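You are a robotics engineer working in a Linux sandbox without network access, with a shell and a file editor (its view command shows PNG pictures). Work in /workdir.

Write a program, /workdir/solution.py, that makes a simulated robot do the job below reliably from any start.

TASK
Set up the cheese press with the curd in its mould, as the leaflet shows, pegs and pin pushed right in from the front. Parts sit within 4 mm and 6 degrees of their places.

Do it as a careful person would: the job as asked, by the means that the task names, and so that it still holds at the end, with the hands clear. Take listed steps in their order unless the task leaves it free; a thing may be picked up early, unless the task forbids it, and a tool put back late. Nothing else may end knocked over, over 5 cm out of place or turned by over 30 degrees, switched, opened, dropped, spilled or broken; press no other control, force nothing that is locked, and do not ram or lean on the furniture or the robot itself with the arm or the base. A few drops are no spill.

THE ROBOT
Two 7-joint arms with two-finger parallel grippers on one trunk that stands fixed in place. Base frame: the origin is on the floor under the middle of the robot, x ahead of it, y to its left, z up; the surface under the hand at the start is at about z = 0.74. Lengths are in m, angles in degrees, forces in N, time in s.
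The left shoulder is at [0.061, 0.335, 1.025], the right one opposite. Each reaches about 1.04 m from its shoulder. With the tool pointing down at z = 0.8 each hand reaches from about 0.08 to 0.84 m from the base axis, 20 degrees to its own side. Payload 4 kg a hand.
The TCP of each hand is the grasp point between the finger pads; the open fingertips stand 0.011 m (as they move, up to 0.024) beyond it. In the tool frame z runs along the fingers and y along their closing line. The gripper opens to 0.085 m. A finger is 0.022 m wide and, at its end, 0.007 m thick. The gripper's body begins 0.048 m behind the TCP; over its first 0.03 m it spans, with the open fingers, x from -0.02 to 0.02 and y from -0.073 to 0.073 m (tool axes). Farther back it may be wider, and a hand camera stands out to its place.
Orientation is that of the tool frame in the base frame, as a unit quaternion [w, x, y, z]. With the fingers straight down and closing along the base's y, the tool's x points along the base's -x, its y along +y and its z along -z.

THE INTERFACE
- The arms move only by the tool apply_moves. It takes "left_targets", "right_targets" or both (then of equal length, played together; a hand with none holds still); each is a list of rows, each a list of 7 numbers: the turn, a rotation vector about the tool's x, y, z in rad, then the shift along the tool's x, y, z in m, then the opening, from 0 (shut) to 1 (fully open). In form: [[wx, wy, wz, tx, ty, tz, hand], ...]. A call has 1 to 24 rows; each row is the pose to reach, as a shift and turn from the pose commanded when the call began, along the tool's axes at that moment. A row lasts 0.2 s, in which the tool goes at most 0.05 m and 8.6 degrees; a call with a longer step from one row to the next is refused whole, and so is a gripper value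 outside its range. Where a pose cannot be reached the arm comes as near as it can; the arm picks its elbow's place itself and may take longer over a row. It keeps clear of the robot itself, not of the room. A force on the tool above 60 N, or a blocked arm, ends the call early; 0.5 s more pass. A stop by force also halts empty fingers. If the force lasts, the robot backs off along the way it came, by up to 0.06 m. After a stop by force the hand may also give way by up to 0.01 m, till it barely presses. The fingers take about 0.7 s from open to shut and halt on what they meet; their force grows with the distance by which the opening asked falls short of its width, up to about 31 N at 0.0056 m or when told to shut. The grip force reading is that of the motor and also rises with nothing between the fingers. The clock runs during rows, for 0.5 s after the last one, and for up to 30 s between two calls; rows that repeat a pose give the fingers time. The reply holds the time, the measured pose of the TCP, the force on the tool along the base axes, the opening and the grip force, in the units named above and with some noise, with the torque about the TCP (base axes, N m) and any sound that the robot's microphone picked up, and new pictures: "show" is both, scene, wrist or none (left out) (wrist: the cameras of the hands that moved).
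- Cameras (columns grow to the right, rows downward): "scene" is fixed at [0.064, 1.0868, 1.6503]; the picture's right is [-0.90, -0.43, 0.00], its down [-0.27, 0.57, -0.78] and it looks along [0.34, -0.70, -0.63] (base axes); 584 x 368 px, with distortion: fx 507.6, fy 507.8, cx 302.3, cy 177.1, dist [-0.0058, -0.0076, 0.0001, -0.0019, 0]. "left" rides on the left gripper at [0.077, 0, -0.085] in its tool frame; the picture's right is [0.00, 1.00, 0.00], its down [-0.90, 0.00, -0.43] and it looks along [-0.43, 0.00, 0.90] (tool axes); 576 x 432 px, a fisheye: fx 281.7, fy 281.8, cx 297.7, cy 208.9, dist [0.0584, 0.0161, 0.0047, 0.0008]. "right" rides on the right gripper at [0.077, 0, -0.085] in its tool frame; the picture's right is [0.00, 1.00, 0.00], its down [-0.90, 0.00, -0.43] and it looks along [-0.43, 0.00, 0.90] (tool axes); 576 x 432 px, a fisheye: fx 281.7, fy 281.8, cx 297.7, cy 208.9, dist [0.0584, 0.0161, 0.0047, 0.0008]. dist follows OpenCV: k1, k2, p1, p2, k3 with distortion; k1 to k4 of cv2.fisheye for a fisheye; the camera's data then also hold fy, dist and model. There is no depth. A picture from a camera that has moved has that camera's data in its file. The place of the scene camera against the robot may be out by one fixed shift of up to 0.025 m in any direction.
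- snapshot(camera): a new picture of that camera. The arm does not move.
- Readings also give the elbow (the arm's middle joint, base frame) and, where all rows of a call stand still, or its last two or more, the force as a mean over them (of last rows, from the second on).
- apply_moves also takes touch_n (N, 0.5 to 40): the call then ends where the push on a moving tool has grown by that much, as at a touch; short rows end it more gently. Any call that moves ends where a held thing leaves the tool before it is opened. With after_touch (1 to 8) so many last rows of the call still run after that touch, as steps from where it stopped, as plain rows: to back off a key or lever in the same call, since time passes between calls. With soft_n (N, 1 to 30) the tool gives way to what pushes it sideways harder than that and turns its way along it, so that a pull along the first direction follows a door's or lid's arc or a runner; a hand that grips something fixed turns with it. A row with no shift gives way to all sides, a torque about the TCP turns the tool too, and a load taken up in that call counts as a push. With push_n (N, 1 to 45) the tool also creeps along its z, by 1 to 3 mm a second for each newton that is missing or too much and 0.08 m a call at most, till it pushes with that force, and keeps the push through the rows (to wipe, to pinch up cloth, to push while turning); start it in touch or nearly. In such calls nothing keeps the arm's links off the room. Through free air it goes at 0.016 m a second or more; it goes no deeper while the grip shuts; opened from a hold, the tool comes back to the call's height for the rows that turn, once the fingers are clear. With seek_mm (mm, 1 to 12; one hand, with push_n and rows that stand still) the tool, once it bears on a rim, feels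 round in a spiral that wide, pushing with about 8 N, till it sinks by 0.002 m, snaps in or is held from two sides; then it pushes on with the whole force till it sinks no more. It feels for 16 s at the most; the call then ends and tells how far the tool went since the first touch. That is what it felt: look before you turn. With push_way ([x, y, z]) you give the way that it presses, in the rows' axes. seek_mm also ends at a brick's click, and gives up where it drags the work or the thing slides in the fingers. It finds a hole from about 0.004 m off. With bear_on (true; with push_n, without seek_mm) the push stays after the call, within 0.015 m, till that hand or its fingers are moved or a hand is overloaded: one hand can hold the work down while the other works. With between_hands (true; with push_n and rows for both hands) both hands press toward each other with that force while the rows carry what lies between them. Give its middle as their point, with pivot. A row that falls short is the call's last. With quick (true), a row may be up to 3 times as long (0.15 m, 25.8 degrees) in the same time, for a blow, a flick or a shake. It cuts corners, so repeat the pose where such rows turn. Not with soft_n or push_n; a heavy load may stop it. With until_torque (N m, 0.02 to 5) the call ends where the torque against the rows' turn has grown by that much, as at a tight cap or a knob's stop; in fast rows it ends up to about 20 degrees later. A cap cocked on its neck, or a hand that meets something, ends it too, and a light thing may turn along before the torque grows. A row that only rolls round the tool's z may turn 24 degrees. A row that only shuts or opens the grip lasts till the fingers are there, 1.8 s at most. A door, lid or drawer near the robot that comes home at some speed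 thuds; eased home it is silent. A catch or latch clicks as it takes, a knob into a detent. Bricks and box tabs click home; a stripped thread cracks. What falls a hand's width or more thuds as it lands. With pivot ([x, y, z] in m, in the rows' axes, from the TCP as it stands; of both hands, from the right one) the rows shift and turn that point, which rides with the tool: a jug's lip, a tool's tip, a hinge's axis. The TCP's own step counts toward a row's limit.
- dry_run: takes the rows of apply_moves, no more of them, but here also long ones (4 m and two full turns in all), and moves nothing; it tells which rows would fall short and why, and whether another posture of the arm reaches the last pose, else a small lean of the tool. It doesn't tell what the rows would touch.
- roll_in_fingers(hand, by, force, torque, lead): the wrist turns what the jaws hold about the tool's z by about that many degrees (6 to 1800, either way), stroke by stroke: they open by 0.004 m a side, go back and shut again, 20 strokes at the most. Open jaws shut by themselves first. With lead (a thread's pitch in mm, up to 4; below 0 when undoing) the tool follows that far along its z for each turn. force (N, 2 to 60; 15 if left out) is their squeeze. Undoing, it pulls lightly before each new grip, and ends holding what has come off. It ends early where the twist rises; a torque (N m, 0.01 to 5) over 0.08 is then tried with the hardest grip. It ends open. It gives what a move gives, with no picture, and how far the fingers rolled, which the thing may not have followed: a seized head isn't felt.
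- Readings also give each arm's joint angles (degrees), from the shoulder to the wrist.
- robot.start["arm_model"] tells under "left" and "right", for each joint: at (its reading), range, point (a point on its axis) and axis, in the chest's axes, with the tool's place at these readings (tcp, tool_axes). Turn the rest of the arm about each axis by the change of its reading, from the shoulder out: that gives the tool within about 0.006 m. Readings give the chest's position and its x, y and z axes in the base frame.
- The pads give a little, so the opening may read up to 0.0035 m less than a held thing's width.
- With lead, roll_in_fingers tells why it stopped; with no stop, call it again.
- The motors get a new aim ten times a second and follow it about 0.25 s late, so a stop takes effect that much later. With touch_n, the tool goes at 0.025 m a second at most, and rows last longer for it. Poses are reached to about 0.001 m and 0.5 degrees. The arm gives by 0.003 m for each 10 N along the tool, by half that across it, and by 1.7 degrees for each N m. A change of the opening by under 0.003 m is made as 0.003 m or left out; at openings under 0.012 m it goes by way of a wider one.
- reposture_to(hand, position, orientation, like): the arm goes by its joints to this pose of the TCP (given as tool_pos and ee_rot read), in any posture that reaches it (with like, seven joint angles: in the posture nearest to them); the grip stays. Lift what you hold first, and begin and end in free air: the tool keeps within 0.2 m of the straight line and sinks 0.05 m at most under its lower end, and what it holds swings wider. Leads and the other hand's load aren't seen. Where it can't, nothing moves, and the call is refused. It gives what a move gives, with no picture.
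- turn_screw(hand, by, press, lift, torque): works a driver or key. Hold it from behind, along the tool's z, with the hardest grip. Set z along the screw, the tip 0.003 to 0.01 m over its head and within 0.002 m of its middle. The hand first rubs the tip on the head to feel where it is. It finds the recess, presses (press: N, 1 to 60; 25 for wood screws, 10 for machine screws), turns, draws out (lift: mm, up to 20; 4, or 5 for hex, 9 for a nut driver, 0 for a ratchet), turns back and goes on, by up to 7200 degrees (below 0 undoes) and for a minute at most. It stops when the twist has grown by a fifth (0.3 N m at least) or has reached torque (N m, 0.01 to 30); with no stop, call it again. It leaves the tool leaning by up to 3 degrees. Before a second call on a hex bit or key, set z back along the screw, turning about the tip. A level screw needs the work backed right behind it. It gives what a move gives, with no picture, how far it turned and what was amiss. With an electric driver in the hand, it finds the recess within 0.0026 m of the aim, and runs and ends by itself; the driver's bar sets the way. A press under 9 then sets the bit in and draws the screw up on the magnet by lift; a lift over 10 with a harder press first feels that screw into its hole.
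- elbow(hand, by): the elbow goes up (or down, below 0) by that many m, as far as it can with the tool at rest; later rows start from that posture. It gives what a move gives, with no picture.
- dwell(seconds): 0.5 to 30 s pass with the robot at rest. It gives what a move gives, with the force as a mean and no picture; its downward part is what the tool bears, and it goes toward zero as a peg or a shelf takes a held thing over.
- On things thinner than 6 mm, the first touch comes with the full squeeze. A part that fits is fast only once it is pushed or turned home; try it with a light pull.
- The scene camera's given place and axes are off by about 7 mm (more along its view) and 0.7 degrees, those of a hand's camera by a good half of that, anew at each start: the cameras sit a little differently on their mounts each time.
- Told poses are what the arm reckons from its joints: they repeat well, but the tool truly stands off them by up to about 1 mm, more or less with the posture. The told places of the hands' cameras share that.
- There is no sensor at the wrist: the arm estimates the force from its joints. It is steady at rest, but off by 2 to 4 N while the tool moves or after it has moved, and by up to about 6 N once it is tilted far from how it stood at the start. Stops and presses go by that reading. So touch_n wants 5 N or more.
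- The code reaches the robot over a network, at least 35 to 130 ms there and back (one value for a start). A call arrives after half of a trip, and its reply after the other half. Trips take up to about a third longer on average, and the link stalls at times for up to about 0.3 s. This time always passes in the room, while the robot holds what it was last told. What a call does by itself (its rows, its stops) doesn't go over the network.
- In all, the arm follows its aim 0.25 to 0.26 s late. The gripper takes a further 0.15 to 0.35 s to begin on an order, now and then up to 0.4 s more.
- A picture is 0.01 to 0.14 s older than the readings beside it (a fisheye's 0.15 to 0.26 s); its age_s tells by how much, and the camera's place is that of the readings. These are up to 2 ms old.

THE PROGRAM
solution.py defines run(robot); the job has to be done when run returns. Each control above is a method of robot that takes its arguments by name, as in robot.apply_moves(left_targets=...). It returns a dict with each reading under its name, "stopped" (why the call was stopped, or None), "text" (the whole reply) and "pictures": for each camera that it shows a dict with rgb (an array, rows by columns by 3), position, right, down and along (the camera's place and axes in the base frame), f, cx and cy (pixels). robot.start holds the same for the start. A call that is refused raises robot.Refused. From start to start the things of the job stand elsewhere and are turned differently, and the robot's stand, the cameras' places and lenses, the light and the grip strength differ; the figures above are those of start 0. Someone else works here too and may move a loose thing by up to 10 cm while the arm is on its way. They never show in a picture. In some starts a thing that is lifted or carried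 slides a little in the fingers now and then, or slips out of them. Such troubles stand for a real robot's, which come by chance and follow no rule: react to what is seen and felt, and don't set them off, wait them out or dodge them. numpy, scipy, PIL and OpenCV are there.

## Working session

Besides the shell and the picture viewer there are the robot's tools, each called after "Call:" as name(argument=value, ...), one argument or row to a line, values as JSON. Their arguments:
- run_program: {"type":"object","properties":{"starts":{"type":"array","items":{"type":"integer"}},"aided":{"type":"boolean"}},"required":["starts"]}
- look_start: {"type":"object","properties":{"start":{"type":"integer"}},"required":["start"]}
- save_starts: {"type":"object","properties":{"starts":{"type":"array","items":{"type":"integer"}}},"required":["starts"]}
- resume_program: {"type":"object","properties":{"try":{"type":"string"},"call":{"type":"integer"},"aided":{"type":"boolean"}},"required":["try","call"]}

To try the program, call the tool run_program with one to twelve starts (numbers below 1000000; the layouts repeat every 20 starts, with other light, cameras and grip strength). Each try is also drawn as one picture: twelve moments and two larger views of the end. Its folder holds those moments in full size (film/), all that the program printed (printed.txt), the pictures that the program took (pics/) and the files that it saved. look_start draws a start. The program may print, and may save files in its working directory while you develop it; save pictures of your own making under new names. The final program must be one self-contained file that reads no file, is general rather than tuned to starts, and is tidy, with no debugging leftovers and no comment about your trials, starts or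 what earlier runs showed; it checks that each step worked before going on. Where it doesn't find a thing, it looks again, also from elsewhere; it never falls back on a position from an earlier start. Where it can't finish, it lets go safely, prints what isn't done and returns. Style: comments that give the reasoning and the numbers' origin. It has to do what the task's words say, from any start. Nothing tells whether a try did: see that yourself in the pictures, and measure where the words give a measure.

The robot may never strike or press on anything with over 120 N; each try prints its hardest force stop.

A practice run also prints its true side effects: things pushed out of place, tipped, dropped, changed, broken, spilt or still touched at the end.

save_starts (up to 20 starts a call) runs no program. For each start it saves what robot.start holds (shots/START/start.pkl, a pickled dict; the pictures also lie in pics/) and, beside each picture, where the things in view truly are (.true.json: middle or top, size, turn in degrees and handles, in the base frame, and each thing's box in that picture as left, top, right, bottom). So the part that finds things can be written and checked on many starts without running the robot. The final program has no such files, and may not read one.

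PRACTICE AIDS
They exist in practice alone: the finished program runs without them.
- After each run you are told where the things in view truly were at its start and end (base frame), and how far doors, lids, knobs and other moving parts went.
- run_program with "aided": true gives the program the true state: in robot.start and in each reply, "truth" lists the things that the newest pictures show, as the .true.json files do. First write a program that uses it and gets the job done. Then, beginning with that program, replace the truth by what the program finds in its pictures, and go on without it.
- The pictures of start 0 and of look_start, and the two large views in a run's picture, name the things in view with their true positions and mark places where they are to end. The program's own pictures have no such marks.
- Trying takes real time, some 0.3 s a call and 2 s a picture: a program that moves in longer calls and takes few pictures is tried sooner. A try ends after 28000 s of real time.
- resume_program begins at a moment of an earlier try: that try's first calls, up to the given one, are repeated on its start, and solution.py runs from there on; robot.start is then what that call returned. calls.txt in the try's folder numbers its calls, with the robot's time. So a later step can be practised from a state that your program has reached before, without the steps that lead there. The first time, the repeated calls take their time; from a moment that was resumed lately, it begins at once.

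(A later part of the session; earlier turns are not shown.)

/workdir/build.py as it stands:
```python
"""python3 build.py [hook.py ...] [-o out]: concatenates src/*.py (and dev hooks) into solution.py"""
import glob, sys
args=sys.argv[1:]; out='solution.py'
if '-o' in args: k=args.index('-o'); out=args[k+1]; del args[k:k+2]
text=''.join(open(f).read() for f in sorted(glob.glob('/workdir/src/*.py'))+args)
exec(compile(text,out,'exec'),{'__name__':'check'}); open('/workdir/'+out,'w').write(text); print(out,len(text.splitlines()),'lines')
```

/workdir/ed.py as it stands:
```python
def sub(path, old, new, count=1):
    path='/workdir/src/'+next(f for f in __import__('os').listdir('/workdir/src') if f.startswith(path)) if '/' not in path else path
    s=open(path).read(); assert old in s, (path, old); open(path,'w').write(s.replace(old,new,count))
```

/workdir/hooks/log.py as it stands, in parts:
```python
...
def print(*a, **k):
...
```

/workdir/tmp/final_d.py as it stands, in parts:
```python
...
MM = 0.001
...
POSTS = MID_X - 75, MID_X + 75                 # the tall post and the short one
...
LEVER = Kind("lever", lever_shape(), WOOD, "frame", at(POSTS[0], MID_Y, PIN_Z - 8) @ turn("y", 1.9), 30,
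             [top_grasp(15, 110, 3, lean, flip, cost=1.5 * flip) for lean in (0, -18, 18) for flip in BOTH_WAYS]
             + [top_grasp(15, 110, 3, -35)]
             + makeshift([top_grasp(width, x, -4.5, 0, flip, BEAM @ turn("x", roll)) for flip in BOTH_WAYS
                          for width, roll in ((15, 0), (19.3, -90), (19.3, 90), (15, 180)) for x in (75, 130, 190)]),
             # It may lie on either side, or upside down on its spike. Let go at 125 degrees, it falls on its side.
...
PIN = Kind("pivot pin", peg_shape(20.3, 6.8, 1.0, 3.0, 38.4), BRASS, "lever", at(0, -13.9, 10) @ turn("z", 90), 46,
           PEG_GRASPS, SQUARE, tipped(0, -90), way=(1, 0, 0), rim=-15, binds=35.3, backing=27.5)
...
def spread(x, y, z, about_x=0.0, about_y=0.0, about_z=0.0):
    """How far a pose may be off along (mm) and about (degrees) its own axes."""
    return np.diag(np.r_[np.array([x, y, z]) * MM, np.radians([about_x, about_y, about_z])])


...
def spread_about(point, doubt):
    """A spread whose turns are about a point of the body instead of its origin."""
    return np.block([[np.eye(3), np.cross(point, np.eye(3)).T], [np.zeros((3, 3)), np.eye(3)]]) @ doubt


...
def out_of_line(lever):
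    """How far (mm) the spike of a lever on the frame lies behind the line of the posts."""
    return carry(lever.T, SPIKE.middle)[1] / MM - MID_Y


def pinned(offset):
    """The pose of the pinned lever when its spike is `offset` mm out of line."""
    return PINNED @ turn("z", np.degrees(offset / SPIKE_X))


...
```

View /workdir/tmp/a.png

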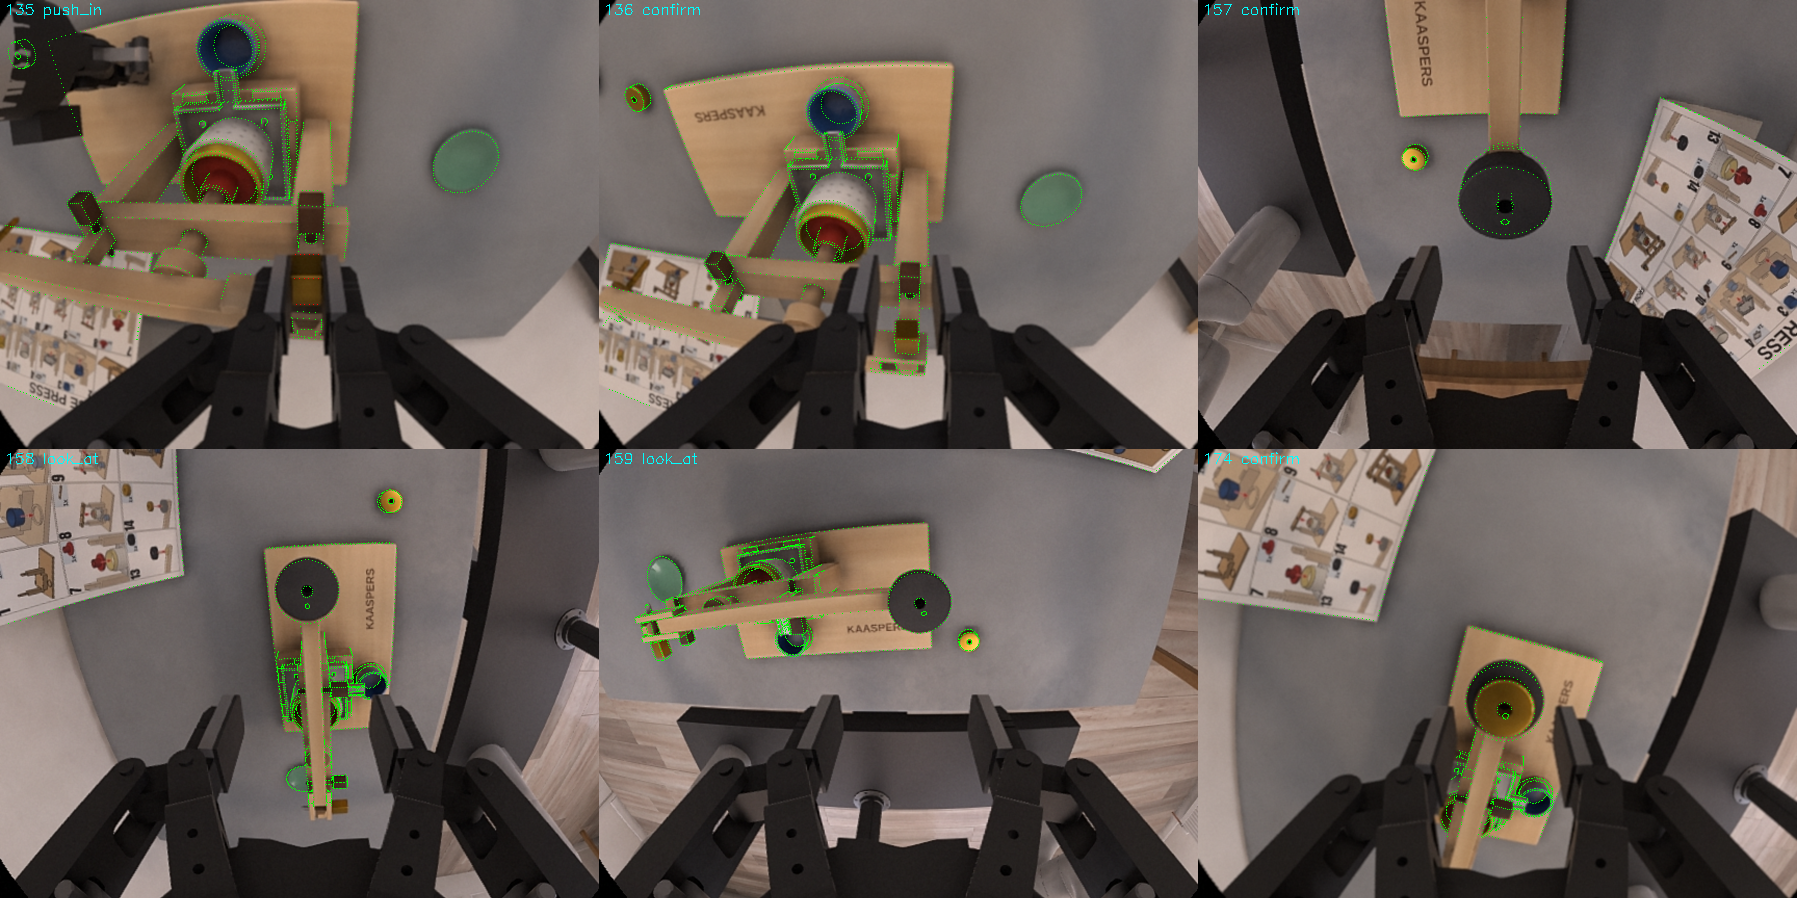

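```bash
cd /workdir; export OMP_NUM_THREADS=1 OPENBLAS_NUM_THREADS=1 PYTHONPATH=$PYTHONPATH:/workdir:/workdir/tmp
cat > tmp/e62.py <<'E'
from ed import sub
sub('h','''        if on.kind is LEVER and PIN in self.fitted:    # it can only swing; a freer fit drifts as the weights hide it
            on.T, near, far = pinned(out_of_line(on)), spread(1, 0.25, 0.5, 0.3, 0.15, 0.5), spread(0, 0, 0, 0, 0, 1.5)
''','''        if on.kind is LEVER and PIN in self.fitted:
            # It can only swing sideways and rock on the short post. A freer fit would drift as the weights hide it.
            on.T, far = pinned(out_of_line(on)), spread(0, 0, 0, 0, 0, 1.5)
            near = spread(1, 0.25, 0.4, 0.3, 0, 0.5) + spread_about((np.ptp(POSTS) * MM, 0, 0), spread(0, 0, 0, 0, 0.6))
''')
E
python3 tmp/e62.py; python3 build.py -o tmp/final_d.py; awk 'length>120' tmp/final_d.py; python3 -c "import off"
(timeout 200 python3 tmp/t57.py 0 > tmp/o0.txt 2>&1 &  timeout 200 python3 tmp/t57.py 1 > tmp/o1.txt 2>&1; wait); cat tmp/o0.txt tmp/o1.txt
(timeout 200 python3 tmp/t58.py 0 > tmp/o0.txt 2>&1 &  timeout 200 python3 tmp/t58.py 1 > tmp/o1.txt 2>&1; wait); cat tmp/o0.txt tmp/o1.txt | grep "OFF\|NOT"
```

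```text
tmp/final_d.py 2114 lines
057_start103 in 1.3>1.9 l ok home[0.6 0.5 0.5] y-1.1 | in 0.8>0.0 s ok home[1.7 0.3 0.6] y-1.4 |
057_start106 in 0.9>0.8 l ok home[-0.6  0.7  0.2] y-0.3 | in 0.6>0.5 s ok home[0.  0.  0.1] y0.5 |
057_start114 in 6.2>-0.1 in 5.7>-0.6 in 6.3>-0.9 in 6.1>-0.5 in 1.0>0.0 l ok home[ 0.2 -0.4 -0.5] y0.9 |
059_start153 in 1.0>3.0 l ok home[-0.3 -0.  -0. ] y0.3 | in 1.2>1.2 s ok OFF[ 3.6 -0.8 -4.4] y0.4 |
063_start171 in 1.2>0.7 l ok home[0.2 1.  0.4] y1.6 | in 7.5>2.3 in 4.3>-0.6 s ok home[-0.2  0.8  0.6] y1.3 |
063_start190 in -0.1>-0.3 l ok home[-0.4 -0.6 -0.3] y-0.3 | in 1.0>1.6 s ok home[-0.1 -0.2  0.1] y-0.0 |
065_start171 in 0.8>0.3 l ok home[0.1 0.6 0.5] y-1.3 | in 1.8>0.3 s ok home[0.7 0.1 0.1] y-1.5 |
050_start83 in 7.3>2.3 in 4.1>-1.0 l ok home[1.6 0.5 0.1] y0.9 | in 1.3>-1.8 l ok home[-0.  -0.8 -0.1] y1.4 |
050_start89 in 1.5>0.1 l ok home[-0.2  0.4 -0.4] y-0.5 | in 1.7>0.2 s ok OFF[-0.1  0.9  3.9] y-0.7 |
051_start87 in 7.2>-3.4 in 19.3>-3.6 in 4.3>-3.6 l ok OFF[ 1.9  0.4 -3. ] y0.8 | in 1.4>-1.6 s ok OFF[-0.   0.7 -2.9] y0.6 |
057_start101 in 0.8>0.4 l ok home[ 0.1  0.4 -0.2] y4.8 | in 0.9>0.6 s ok home[ 0.8  0.7 -0.1] y4.3 |
057_start104 in 0.4>0.3 l ok home[-0.1  0.4 -0.3] y5.7 | in 1.2>0.8 s ok home[ 0.3  0.5 -0.1] y5.7 |
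057_start111 in 0.2>0.2 l ok home[0.3 0.4 0.4] y-0.3 | in 1.3>0.8 s ok home[-0.1  0.1  0.1] y-0.3 |
059_start150 in -0.1>0.0 l ok home[-0.   0.3 -0.1] y-0.3 | in 0.9>2.6 s ok home[ 0.5 -1.   0.1] y-0.0 |
059_start170 in 0.2>-0.8 l ok home[-0.3  0.3 -0.1] y-1.2 |
063_start175 in 0.5>0.7 l ok home[ 0.9  0.6 -0.4] y0.1 | in 1.7>0.6 s ok home[ 0.2 -0.1 -0.2] y-0.1 |
040_start1 65 l 1v NOT home[-0.5  0.  -0.1 -0.  -0.1  0. ]0.04 3v NOT home[ 0.2 -0.3 -0.1  0.1  0.   0. ]0.07
.043_start29 133 s 1v ok OFF[ 0.3 -0.3  2.8 -3.9  4.2 -0. ]0.78 3v ok home[-0.1  0.2  0.8 -0.1 -0.3  0. ]0.69
.....................059_start153 127 s 1v ok OFF[ 3.6 -0.8 -4.4  0.3 -5.4 -0. ]0.69 3v ok home[ 0.2 -0.9  0.2 -0.1 -0.   0. ]0.63
043_start27 133 s 1v ok OFF[-0.1 -1.4  0.2 -5.8  1.7 -0. ]0.74 3v ok OFF[-0.1 -1.2  0.9 -5.7  2.1 -0. ]0.76
.....045_start56 152 s 1v ok OFF[1.2 0.3 3.1 2.9 3.5 0. ]0.80 2v ok home[ 1.3 -0.3  0.1 -0.1  0.2  0. ]0.65
.....049_start68 181 s 1v ok OFF[-1.2 -1.3 -4.2 -2.4  4.7 -0. ]0.53
.050_start89 156 s 1v ok OFF[-0.1  0.9  3.9  2.6  4.   0. ]0.79 3v ok home[ 0.6  0.2  0.9 -0.1  0.   0. ]0.71
051_start87 157 l 1v ok OFF[ 1.9  0.3 -3.   1.   1.   0. ]0.71 3v ok home[ 1.   0.5 -2.2  0.   0.4  0. ]0.80
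051_start87 174 s 1v ok OFF[ 0.2  0.6 -1.7 -0.5  5.2 -0. ]0.68
```

```bash
cd /workdir; ls; cmp solution.py tmp/final_c.py && echo same_as_final_c; diff tmp/final_c.py tmp/final_d.py; wc -l solution.py
```

```text
base0.py
build.py
bundle.py
dev.py
ed.py
fit1.py
fit2.py
fit3.py
fit4.py
fit5.py
fit6.py
hooks
lg.py
mkresume.py
montage.py
off.py
pics
runs
sheet.py
shots
solution.py
src
start0
tmp
tr.py
same_as_final_c
534c534
< PINNED = at(POSTS[0], MID_Y, PIN_Z - 10) @ turn("y", 0.7)
---
> PINNED = at(POSTS[0], MID_Y, PIN_Z - 10) @ turn("y", 1.05)
1201c1201
<         self.things = {}
---
>         self.things, self.fitted = {}, set()
1485a1486,1490
> def pinned(offset):
>     """The pose of the pinned lever when its spike is `offset` mm out of line."""
>     return PINNED @ turn("z", np.degrees(offset / SPIKE_X))
> 
> 
1608,1612c1613,1622
<         if on is not frame:
<             doubt = spread(*on.kind.play[:5], 0 if on.kind.round else on.kind.play[5])
<             # Until it is pinned, the lever is nearly balanced and easily pushed out of place.
<             loose = on.kind is LEVER and seeing(views, on, ())
<             refit(views, on, doubt, spread(12, 1, 10, 0, 4, 1) if loose else None, self.bodies(on))
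---
>         if on is frame:
>             return
>         near, far = spread(*on.kind.play[:5], 0 if on.kind.round else on.kind.play[5]), None
>         if on.kind is LEVER and PIN in self.fitted:
>             # It can only swing sideways and rock on the short post. A freer fit would drift as the weights hide it.
>             on.T, far = pinned(out_of_line(on)), spread(0, 0, 0, 0, 0, 1.5)
>             near = spread(1, 0.25, 0.4, 0.3, 0, 0.5) + spread_about((np.ptp(POSTS) * MM, 0, 0), spread(0, 0, 0, 0, 0.6))
>         elif on.kind is LEVER:                         # it is nearly balanced, and easily pushed out of place
>             far = spread(12, 1, 10, 0, 4, 1)
>         refit(views, on, near, far if seeing(views, on, ()) else None, self.bodies(on))
2015,2016c2025
<         start, end = (frame.world @ PINNED @ turn("z", np.degrees(offset / SPIKE_X)) @ grasp.T
<                       for offset in (out_of_line(lever), aim))
---
>         start, end = (frame.world @ pinned(offset) @ grasp.T for offset in (out_of_line(lever), aim))
2031c2040
<         for _ in range(3 if self.is_home(PIN, 1) else 0):
---
>         for _ in range(3 if PIN in self.fitted else 0):
2080a2090
>                 self.fitted.add(kind)
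2104 solution.py
```

```bash
cd /workdir; export OMP_NUM_THREADS=1 OPENBLAS_NUM_THREADS=1 PYTHONPATH=$PYTHONPATH:/workdir:/workdir/tmp; python3 build.py && cmp solution.py tmp/final_d.py && echo built_d; python3 -m pyflakes solution.py 2>/dev/null; python3 -c "import solution; print('imports')"; sed -n 1478,1500p solution.py; sed -n 1598,1700p solution.py; sed -n 2000,2115p solution.py
```

```text
solution.py 2114 lines
built_d
imports
    return best


def out_of_line(lever):
    """How far (mm) the spike of a lever on the frame lies behind the line of the posts."""
    return carry(lever.T, SPIKE.middle)[1] / MM - MID_Y


def pinned(offset):
    """The pose of the pinned lever when its spike is `offset` mm out of line."""
    return PINNED @ turn("z", np.degrees(offset / SPIKE_X))


def rolling(T, grasp):
    """The tool poses that roll the lever from its side, at T, so far that it falls upright."""
    roll = np.degrees(np.arctan2(T[2, 1], T[2, 2]))
    return [T @ BEAM @ turn("x", -roll * share) @ inv(BEAM) @ grasp.T for share in np.linspace(0, 0.85, 16)]


def easiest_righting(body, room, arms):
    """The cost, the arm and the grasp for standing up a part that lies on its side."""
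    def cost(arm, grasp, limit):
        poses = rolling(body.world, grasp)[5::5] if body.kind is LEVER else []
        for body in self.bodies(self.things.get(LEAFLET)):
            if (not body.parent and length(carry(view.pose_of(body), body.shape.middle)) < 0.2 + body.shape.radius
                    and view.shown(body, self.bodies()) > 0.5 and support([view], body, self.bodies(body)) < 0.25):
                self.track([view], body)
        return view

    def refit_press(self, views, on, sway=0.03):
        """Refits the frame, and the part on it that takes the next one, as these pictures show them.
        The frame may seem to tilt by `sway` degrees about its posts' tops; that is put down to the camera."""
        frame = self.things[FRAME]
        frame.T = moved(frame.T, UP * (TABLE_Z - frame.T[2, 3]))
        near, far = spread_about(POST_TOPS, spread(1, 1, 0.7, sway, sway, 0.08)), spread(6, 6, 0, 0, 0, 3)
        self.adrift = refit(views, frame, near, far, self.bodies(frame)) < 0.3
        level = turn("z", heading(frame.T[:3, 0]))
        frame.T = moved(level, carry(frame.T, POST_TOPS) - carry(level, POST_TOPS))
        if on is frame:
            return
        near, far = spread(*on.kind.play[:5], 0 if on.kind.round else on.kind.play[5]), None
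        if on.kind is LEVER and PIN in self.fitted:
            # It can only swing sideways and rock on the short post. A freer fit would drift as the weights hide it.
            on.T, far = pinned(out_of_line(on)), spread(0, 0, 0, 0, 0, 1.5)
            near = spread(1, 0.25, 0.4, 0.3, 0, 0.5) + spread_about((np.ptp(POSTS) * MM, 0, 0), spread(0, 0, 0, 0, 0.6))
        elif on.kind is LEVER:                         # it is nearly balanced, and easily pushed out of place
            far = spread(12, 1, 10, 0, 4, 1)
        refit(views, on, near, far if seeing(views, on, ()) else None, self.bodies(on))

    def refind_press(self):
        """Looks for the press from further off, after it has been moved."""
        frame = self.things[FRAME]
        if not (self.track(self.look_at(frame.T[:3, 3], FAR), frame) or self.track(self.look_round(STATIONS), frame)):
            raise Trouble("the press is nowhere to be seen")
        self.adrift = False

    def check_hold(self, arm, view, hidden=False):
        """Finds how the part sits in the fingers now. A part that is partly `hidden` may match poorly."""
        body, others = arm.held, self.bodies(arm.held)

        def attempt(span, doubt):
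            body.T = arm.hold
            if span is not None:
                lock_on([view], body, spread_in(np.eye(4), body.T, span), others)
            fit([(view, body)], {body: spread_in(np.eye(4), body.T, doubt)}, others, (4, 3, 2, 2))
            return support([view], body, others), body.T

        # One picture tells little about depth, so the simplest story that fits it is believed:
        # the part has stayed, or has slid along the fingers, or has moved anyhow between the pads.
        score, T = attempt(None, spread(0.5, 0.2, 0.5, 1, 0.7, 1))
        for enough, gain, span, doubt in ((0.75, 0.1, spread(0, 0, 13), spread(0.5, 0.2, 1.5, 1, 0.7, 1)),
                                          (0.5, 0.25, spread(10, 0, 10, 0, 15, 0), spread(2, 0.2, 2, 1, 2, 1))):
            if score < enough:
                found = attempt(span, doubt)
                if found[0] > max(score + gain, SURE if hidden else 0.3):
                    score, T = found
                    arm.hold = T
        body.T = T
        if score < 0.3 and not arm.feels_part():
            arm.held = None
            self.lose(body, "has slipped out of the fingers")
        if score < 0.2 and not hidden:
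            raise Trouble(f"the {body.kind.name} has shifted in the fingers")

    def check_push(self, arm, view):
        """Finds by how much a hard push has shoved the held part back between the pads."""
        body, others, found = arm.held, self.bodies(arm.held), []
        for back in range(0, 16, 2):
            body.T = arm.hold @ at(-back)
            found.append(refit([view], body, spread(0.5, 0.5, 0.5, 0, 1, 1), None, others))
        back = 2 * np.argmax(found) if max(found) > max(found[0] + 0.1, 0.35) else 0
        arm.hold = body.T = arm.hold @ at(-back)
        return back * MM

    def seen_at(self, views, body, place):
        """Whether the pictures show a part at or near its place; it then has the pose that they show."""
        body.T, body.parent, others = place.T, place.on, self.bodies(body)
        if not place.on:
            return self.track(views, body)
        self.refit_press(views, place.on)
        if body.kind.backing:                          # it may stand out by any amount
            body.T = place.T @ at(-14)
            lock_on(views, body, spread(16, 0.5, 0.5), others)
        if body.kind is CURD:                          # it has no sharp edges, and no room to sit askew
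            return paint(views, body, others, TAN) > 0.3
        if body.kind is PAN:                           # so flat that only a free fit shows an edge on the cleats
            fit([(view, body) for view in views], {body: spread(*[2.5] * 6)}, others, (8, 7, 6, 5, 4))
        about = np.where(abs(place.own_way) * (body.kind.round or body.kind.alike is SQUARE), 0, 1)
        return (refit(views, body, spread(1, 1, 1, *about), spread(5, 5, 5, *5 * about), others) > 0.35
                and paint(views, body, others) > 0.08)

    def is_home(self, kind, share=0.63):
        """Whether a part was last seen in its seat, within a share of the 4 mm and 6 degrees allowed.
        Standing high counts more: it means that the part is perched on something."""
        body = self.things.get(kind)
        if not body or not body.parent or not body.parent.kind:
            return False
        offset = carry(body.T, body.shape.middle) - carry(kind.seat, body.shape.middle)
        return (max(length(offset), (body.T - kind.seat)[2, 3] + 0.8 * MM) < 4 * MM * share
                and min(gap(body.T, kind.seat @ s)[1] for s in kind.alike) < 6 * share)

    def locate(self, views, kind, area):
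        """A part as these pictures show it: any way up on the table or the frame's base, or in its seat."""
        body, frame = Body(kind.shape, kind=kind), self.things[FRAME]
        of_press = [view for view in views if view.shown(frame, ()) > 0.6]
        found = (find(views, kind, self.bodies(), area, kind.rests, leaning=True),
                    arm.setbacks.append(above)
                    break
                # The fingers close on their middle, so the hand follows by half of each step.
                gain = np.inf
                while gain > 0.7 and width > least - 2:
                    arm.opening = width - 10
                    arm.follow([seat.world @ clamp(kind, max(width - 4, least), lean, flip, aside)] * 5)
                    gain, width = width - arm.width, arm.width
                arm.set_fingers(width + 12)
                self.refit_press([arm.look()], seat.on)
        finally:
            arm.withdraw(-above[:3, 2], above)
        self.confirm(arm, body, seat)

    def swing_lever(self, lever, aim):
        """Grips the pinned lever's beam and takes it to where its spike is `aim` mm out of line."""
        frame, room, lift = self.things[FRAME], self.room(), UP * 0.05
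        _, arm, grasp = cheapest([(grasp.cost, arm, grasp) for grasp in BEAM_GRASPS for arm in self.arms],
                                 lambda arm, grasp, limit: easiest(arm, room, (lever.world @ grasp.T)[None], lift,
                                                                   grasp.opening, 0, limit)[0])
        if not arm:
            raise NoWay("no hand can get at the lever")
        self.make_ready(arm, grasp.opening)
        self.travel(arm, moved(lever.world @ grasp.T, lift))
        self.refit_press([self.look(arm)], lever)
        start, end = (frame.world @ pinned(offset) @ grasp.T for offset in (out_of_line(lever), aim))
        arm.move(moved(start, lift))
        if arm.move(start, 0.004, touch_n=TOUCH):
            arm.setbacks.append(moved(start, lift))
        else:
            arm.set_fingers(grasp.width - 3)
            arm.move(end, 0.002)
            arm.set_fingers(grasp.opening)
            lever.T = PINNED
        arm.withdraw(UP, moved(arm.aim, lift))
        self.refit_press([arm.look()], lever)

    def keep_lever_straight(self):
        """Even when pinned, the lever can swing sideways by a degree, which takes the weights 5 mm out of place."""
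        lever, aim = self.things.get(LEVER), 0
        for _ in range(3 if PIN in self.fitted else 0):
            if abs(out_of_line(lever)) > 2:
                with suppress(Trouble):
                    self.swing_lever(lever, aim)
                    aim = np.clip(aim - out_of_line(lever), -4, 4)     # next time, allow for its springing back

    def set_down(self, arm):
        """Frees a hand by laying its part on the table."""
        self.park(self.other(arm))
        body, room = arm.held, self.room_for(arm)
        self.check_hold(arm, arm.look(), hidden=True)
        _, place = cheapest(
            list(table_places(body, room)),
            lambda place, limit: easiest_put(arm, room, place, inv(body.T), arm.grasp.width, limit)[0])
        if not place:
            raise NoWay(f"there is no room to lay the {body.kind.name} down")
        self.put(arm, place)

    def advance(self, kind):
        """One move that brings a part nearer to its seat, or into it."""
        if self.adrift:
            self.refind_press()
        for arm in self.arms:
            if arm.held:
                self.set_down(arm)
        if kind not in self.things:
            return self.search(kind)
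        if kind is PIN and not self.things[PIN].parent and not self.is_home(LEVER):
            return self.advance(LEVER)
        body = self.things[kind]
        if body.parent and kind.backing:
            return self.squeeze_home(body)
        if kind is LEVER and abs(body.world[2, 1]) > 0.7:
            _, arm, grasp = easiest_righting(body, self.room(body), self.arms)
            if arm:
                return self.roll_upright(arm, body, grasp)
        arm, grasp, place = next_move(body, self.place_of(kind), self.room(body), self.arms)
        self.take(arm, body, grasp)
        self.put(arm, place)

    def fit_part(self, kind):
        for arm in self.arms:
            arm.setbacks.clear()
        # A part that won't go any nearer is left once it is within the tolerance.
        for share in (0.63,) * 3 + (0.9,) * 15:
            try:
                self.advance(kind)
            except Trouble as trouble:
                print(f"Trying again: {trouble}.")
            if self.is_home(kind, share):
                self.fitted.add(kind)
                return
        raise Trouble(f"the {kind.name} couldn't be fitted")

    def stand_clear(self):
        """Lays down what a hand still holds, and takes both hands away."""
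        for arm in self.arms * 3:
            with suppress(Trouble):
                if arm.held:
                    self.set_down(arm)
                self.park(arm)


def run(robot):
    fitter = Fitter(robot)
    try:
        fitter.survey()
        for kind in STEPS:
            fitter.fit_part(kind)
            fitter.keep_lever_straight()
    except Trouble as trouble:
        print(f"Stopping: {trouble}.")
    fitter.stand_clear()
    undone = [kind.name for kind in STEPS if not fitter.is_home(kind, 1)]
    print(f"Not fitted: {', '.join(undone)}." if undone else "The press is set up.")
```

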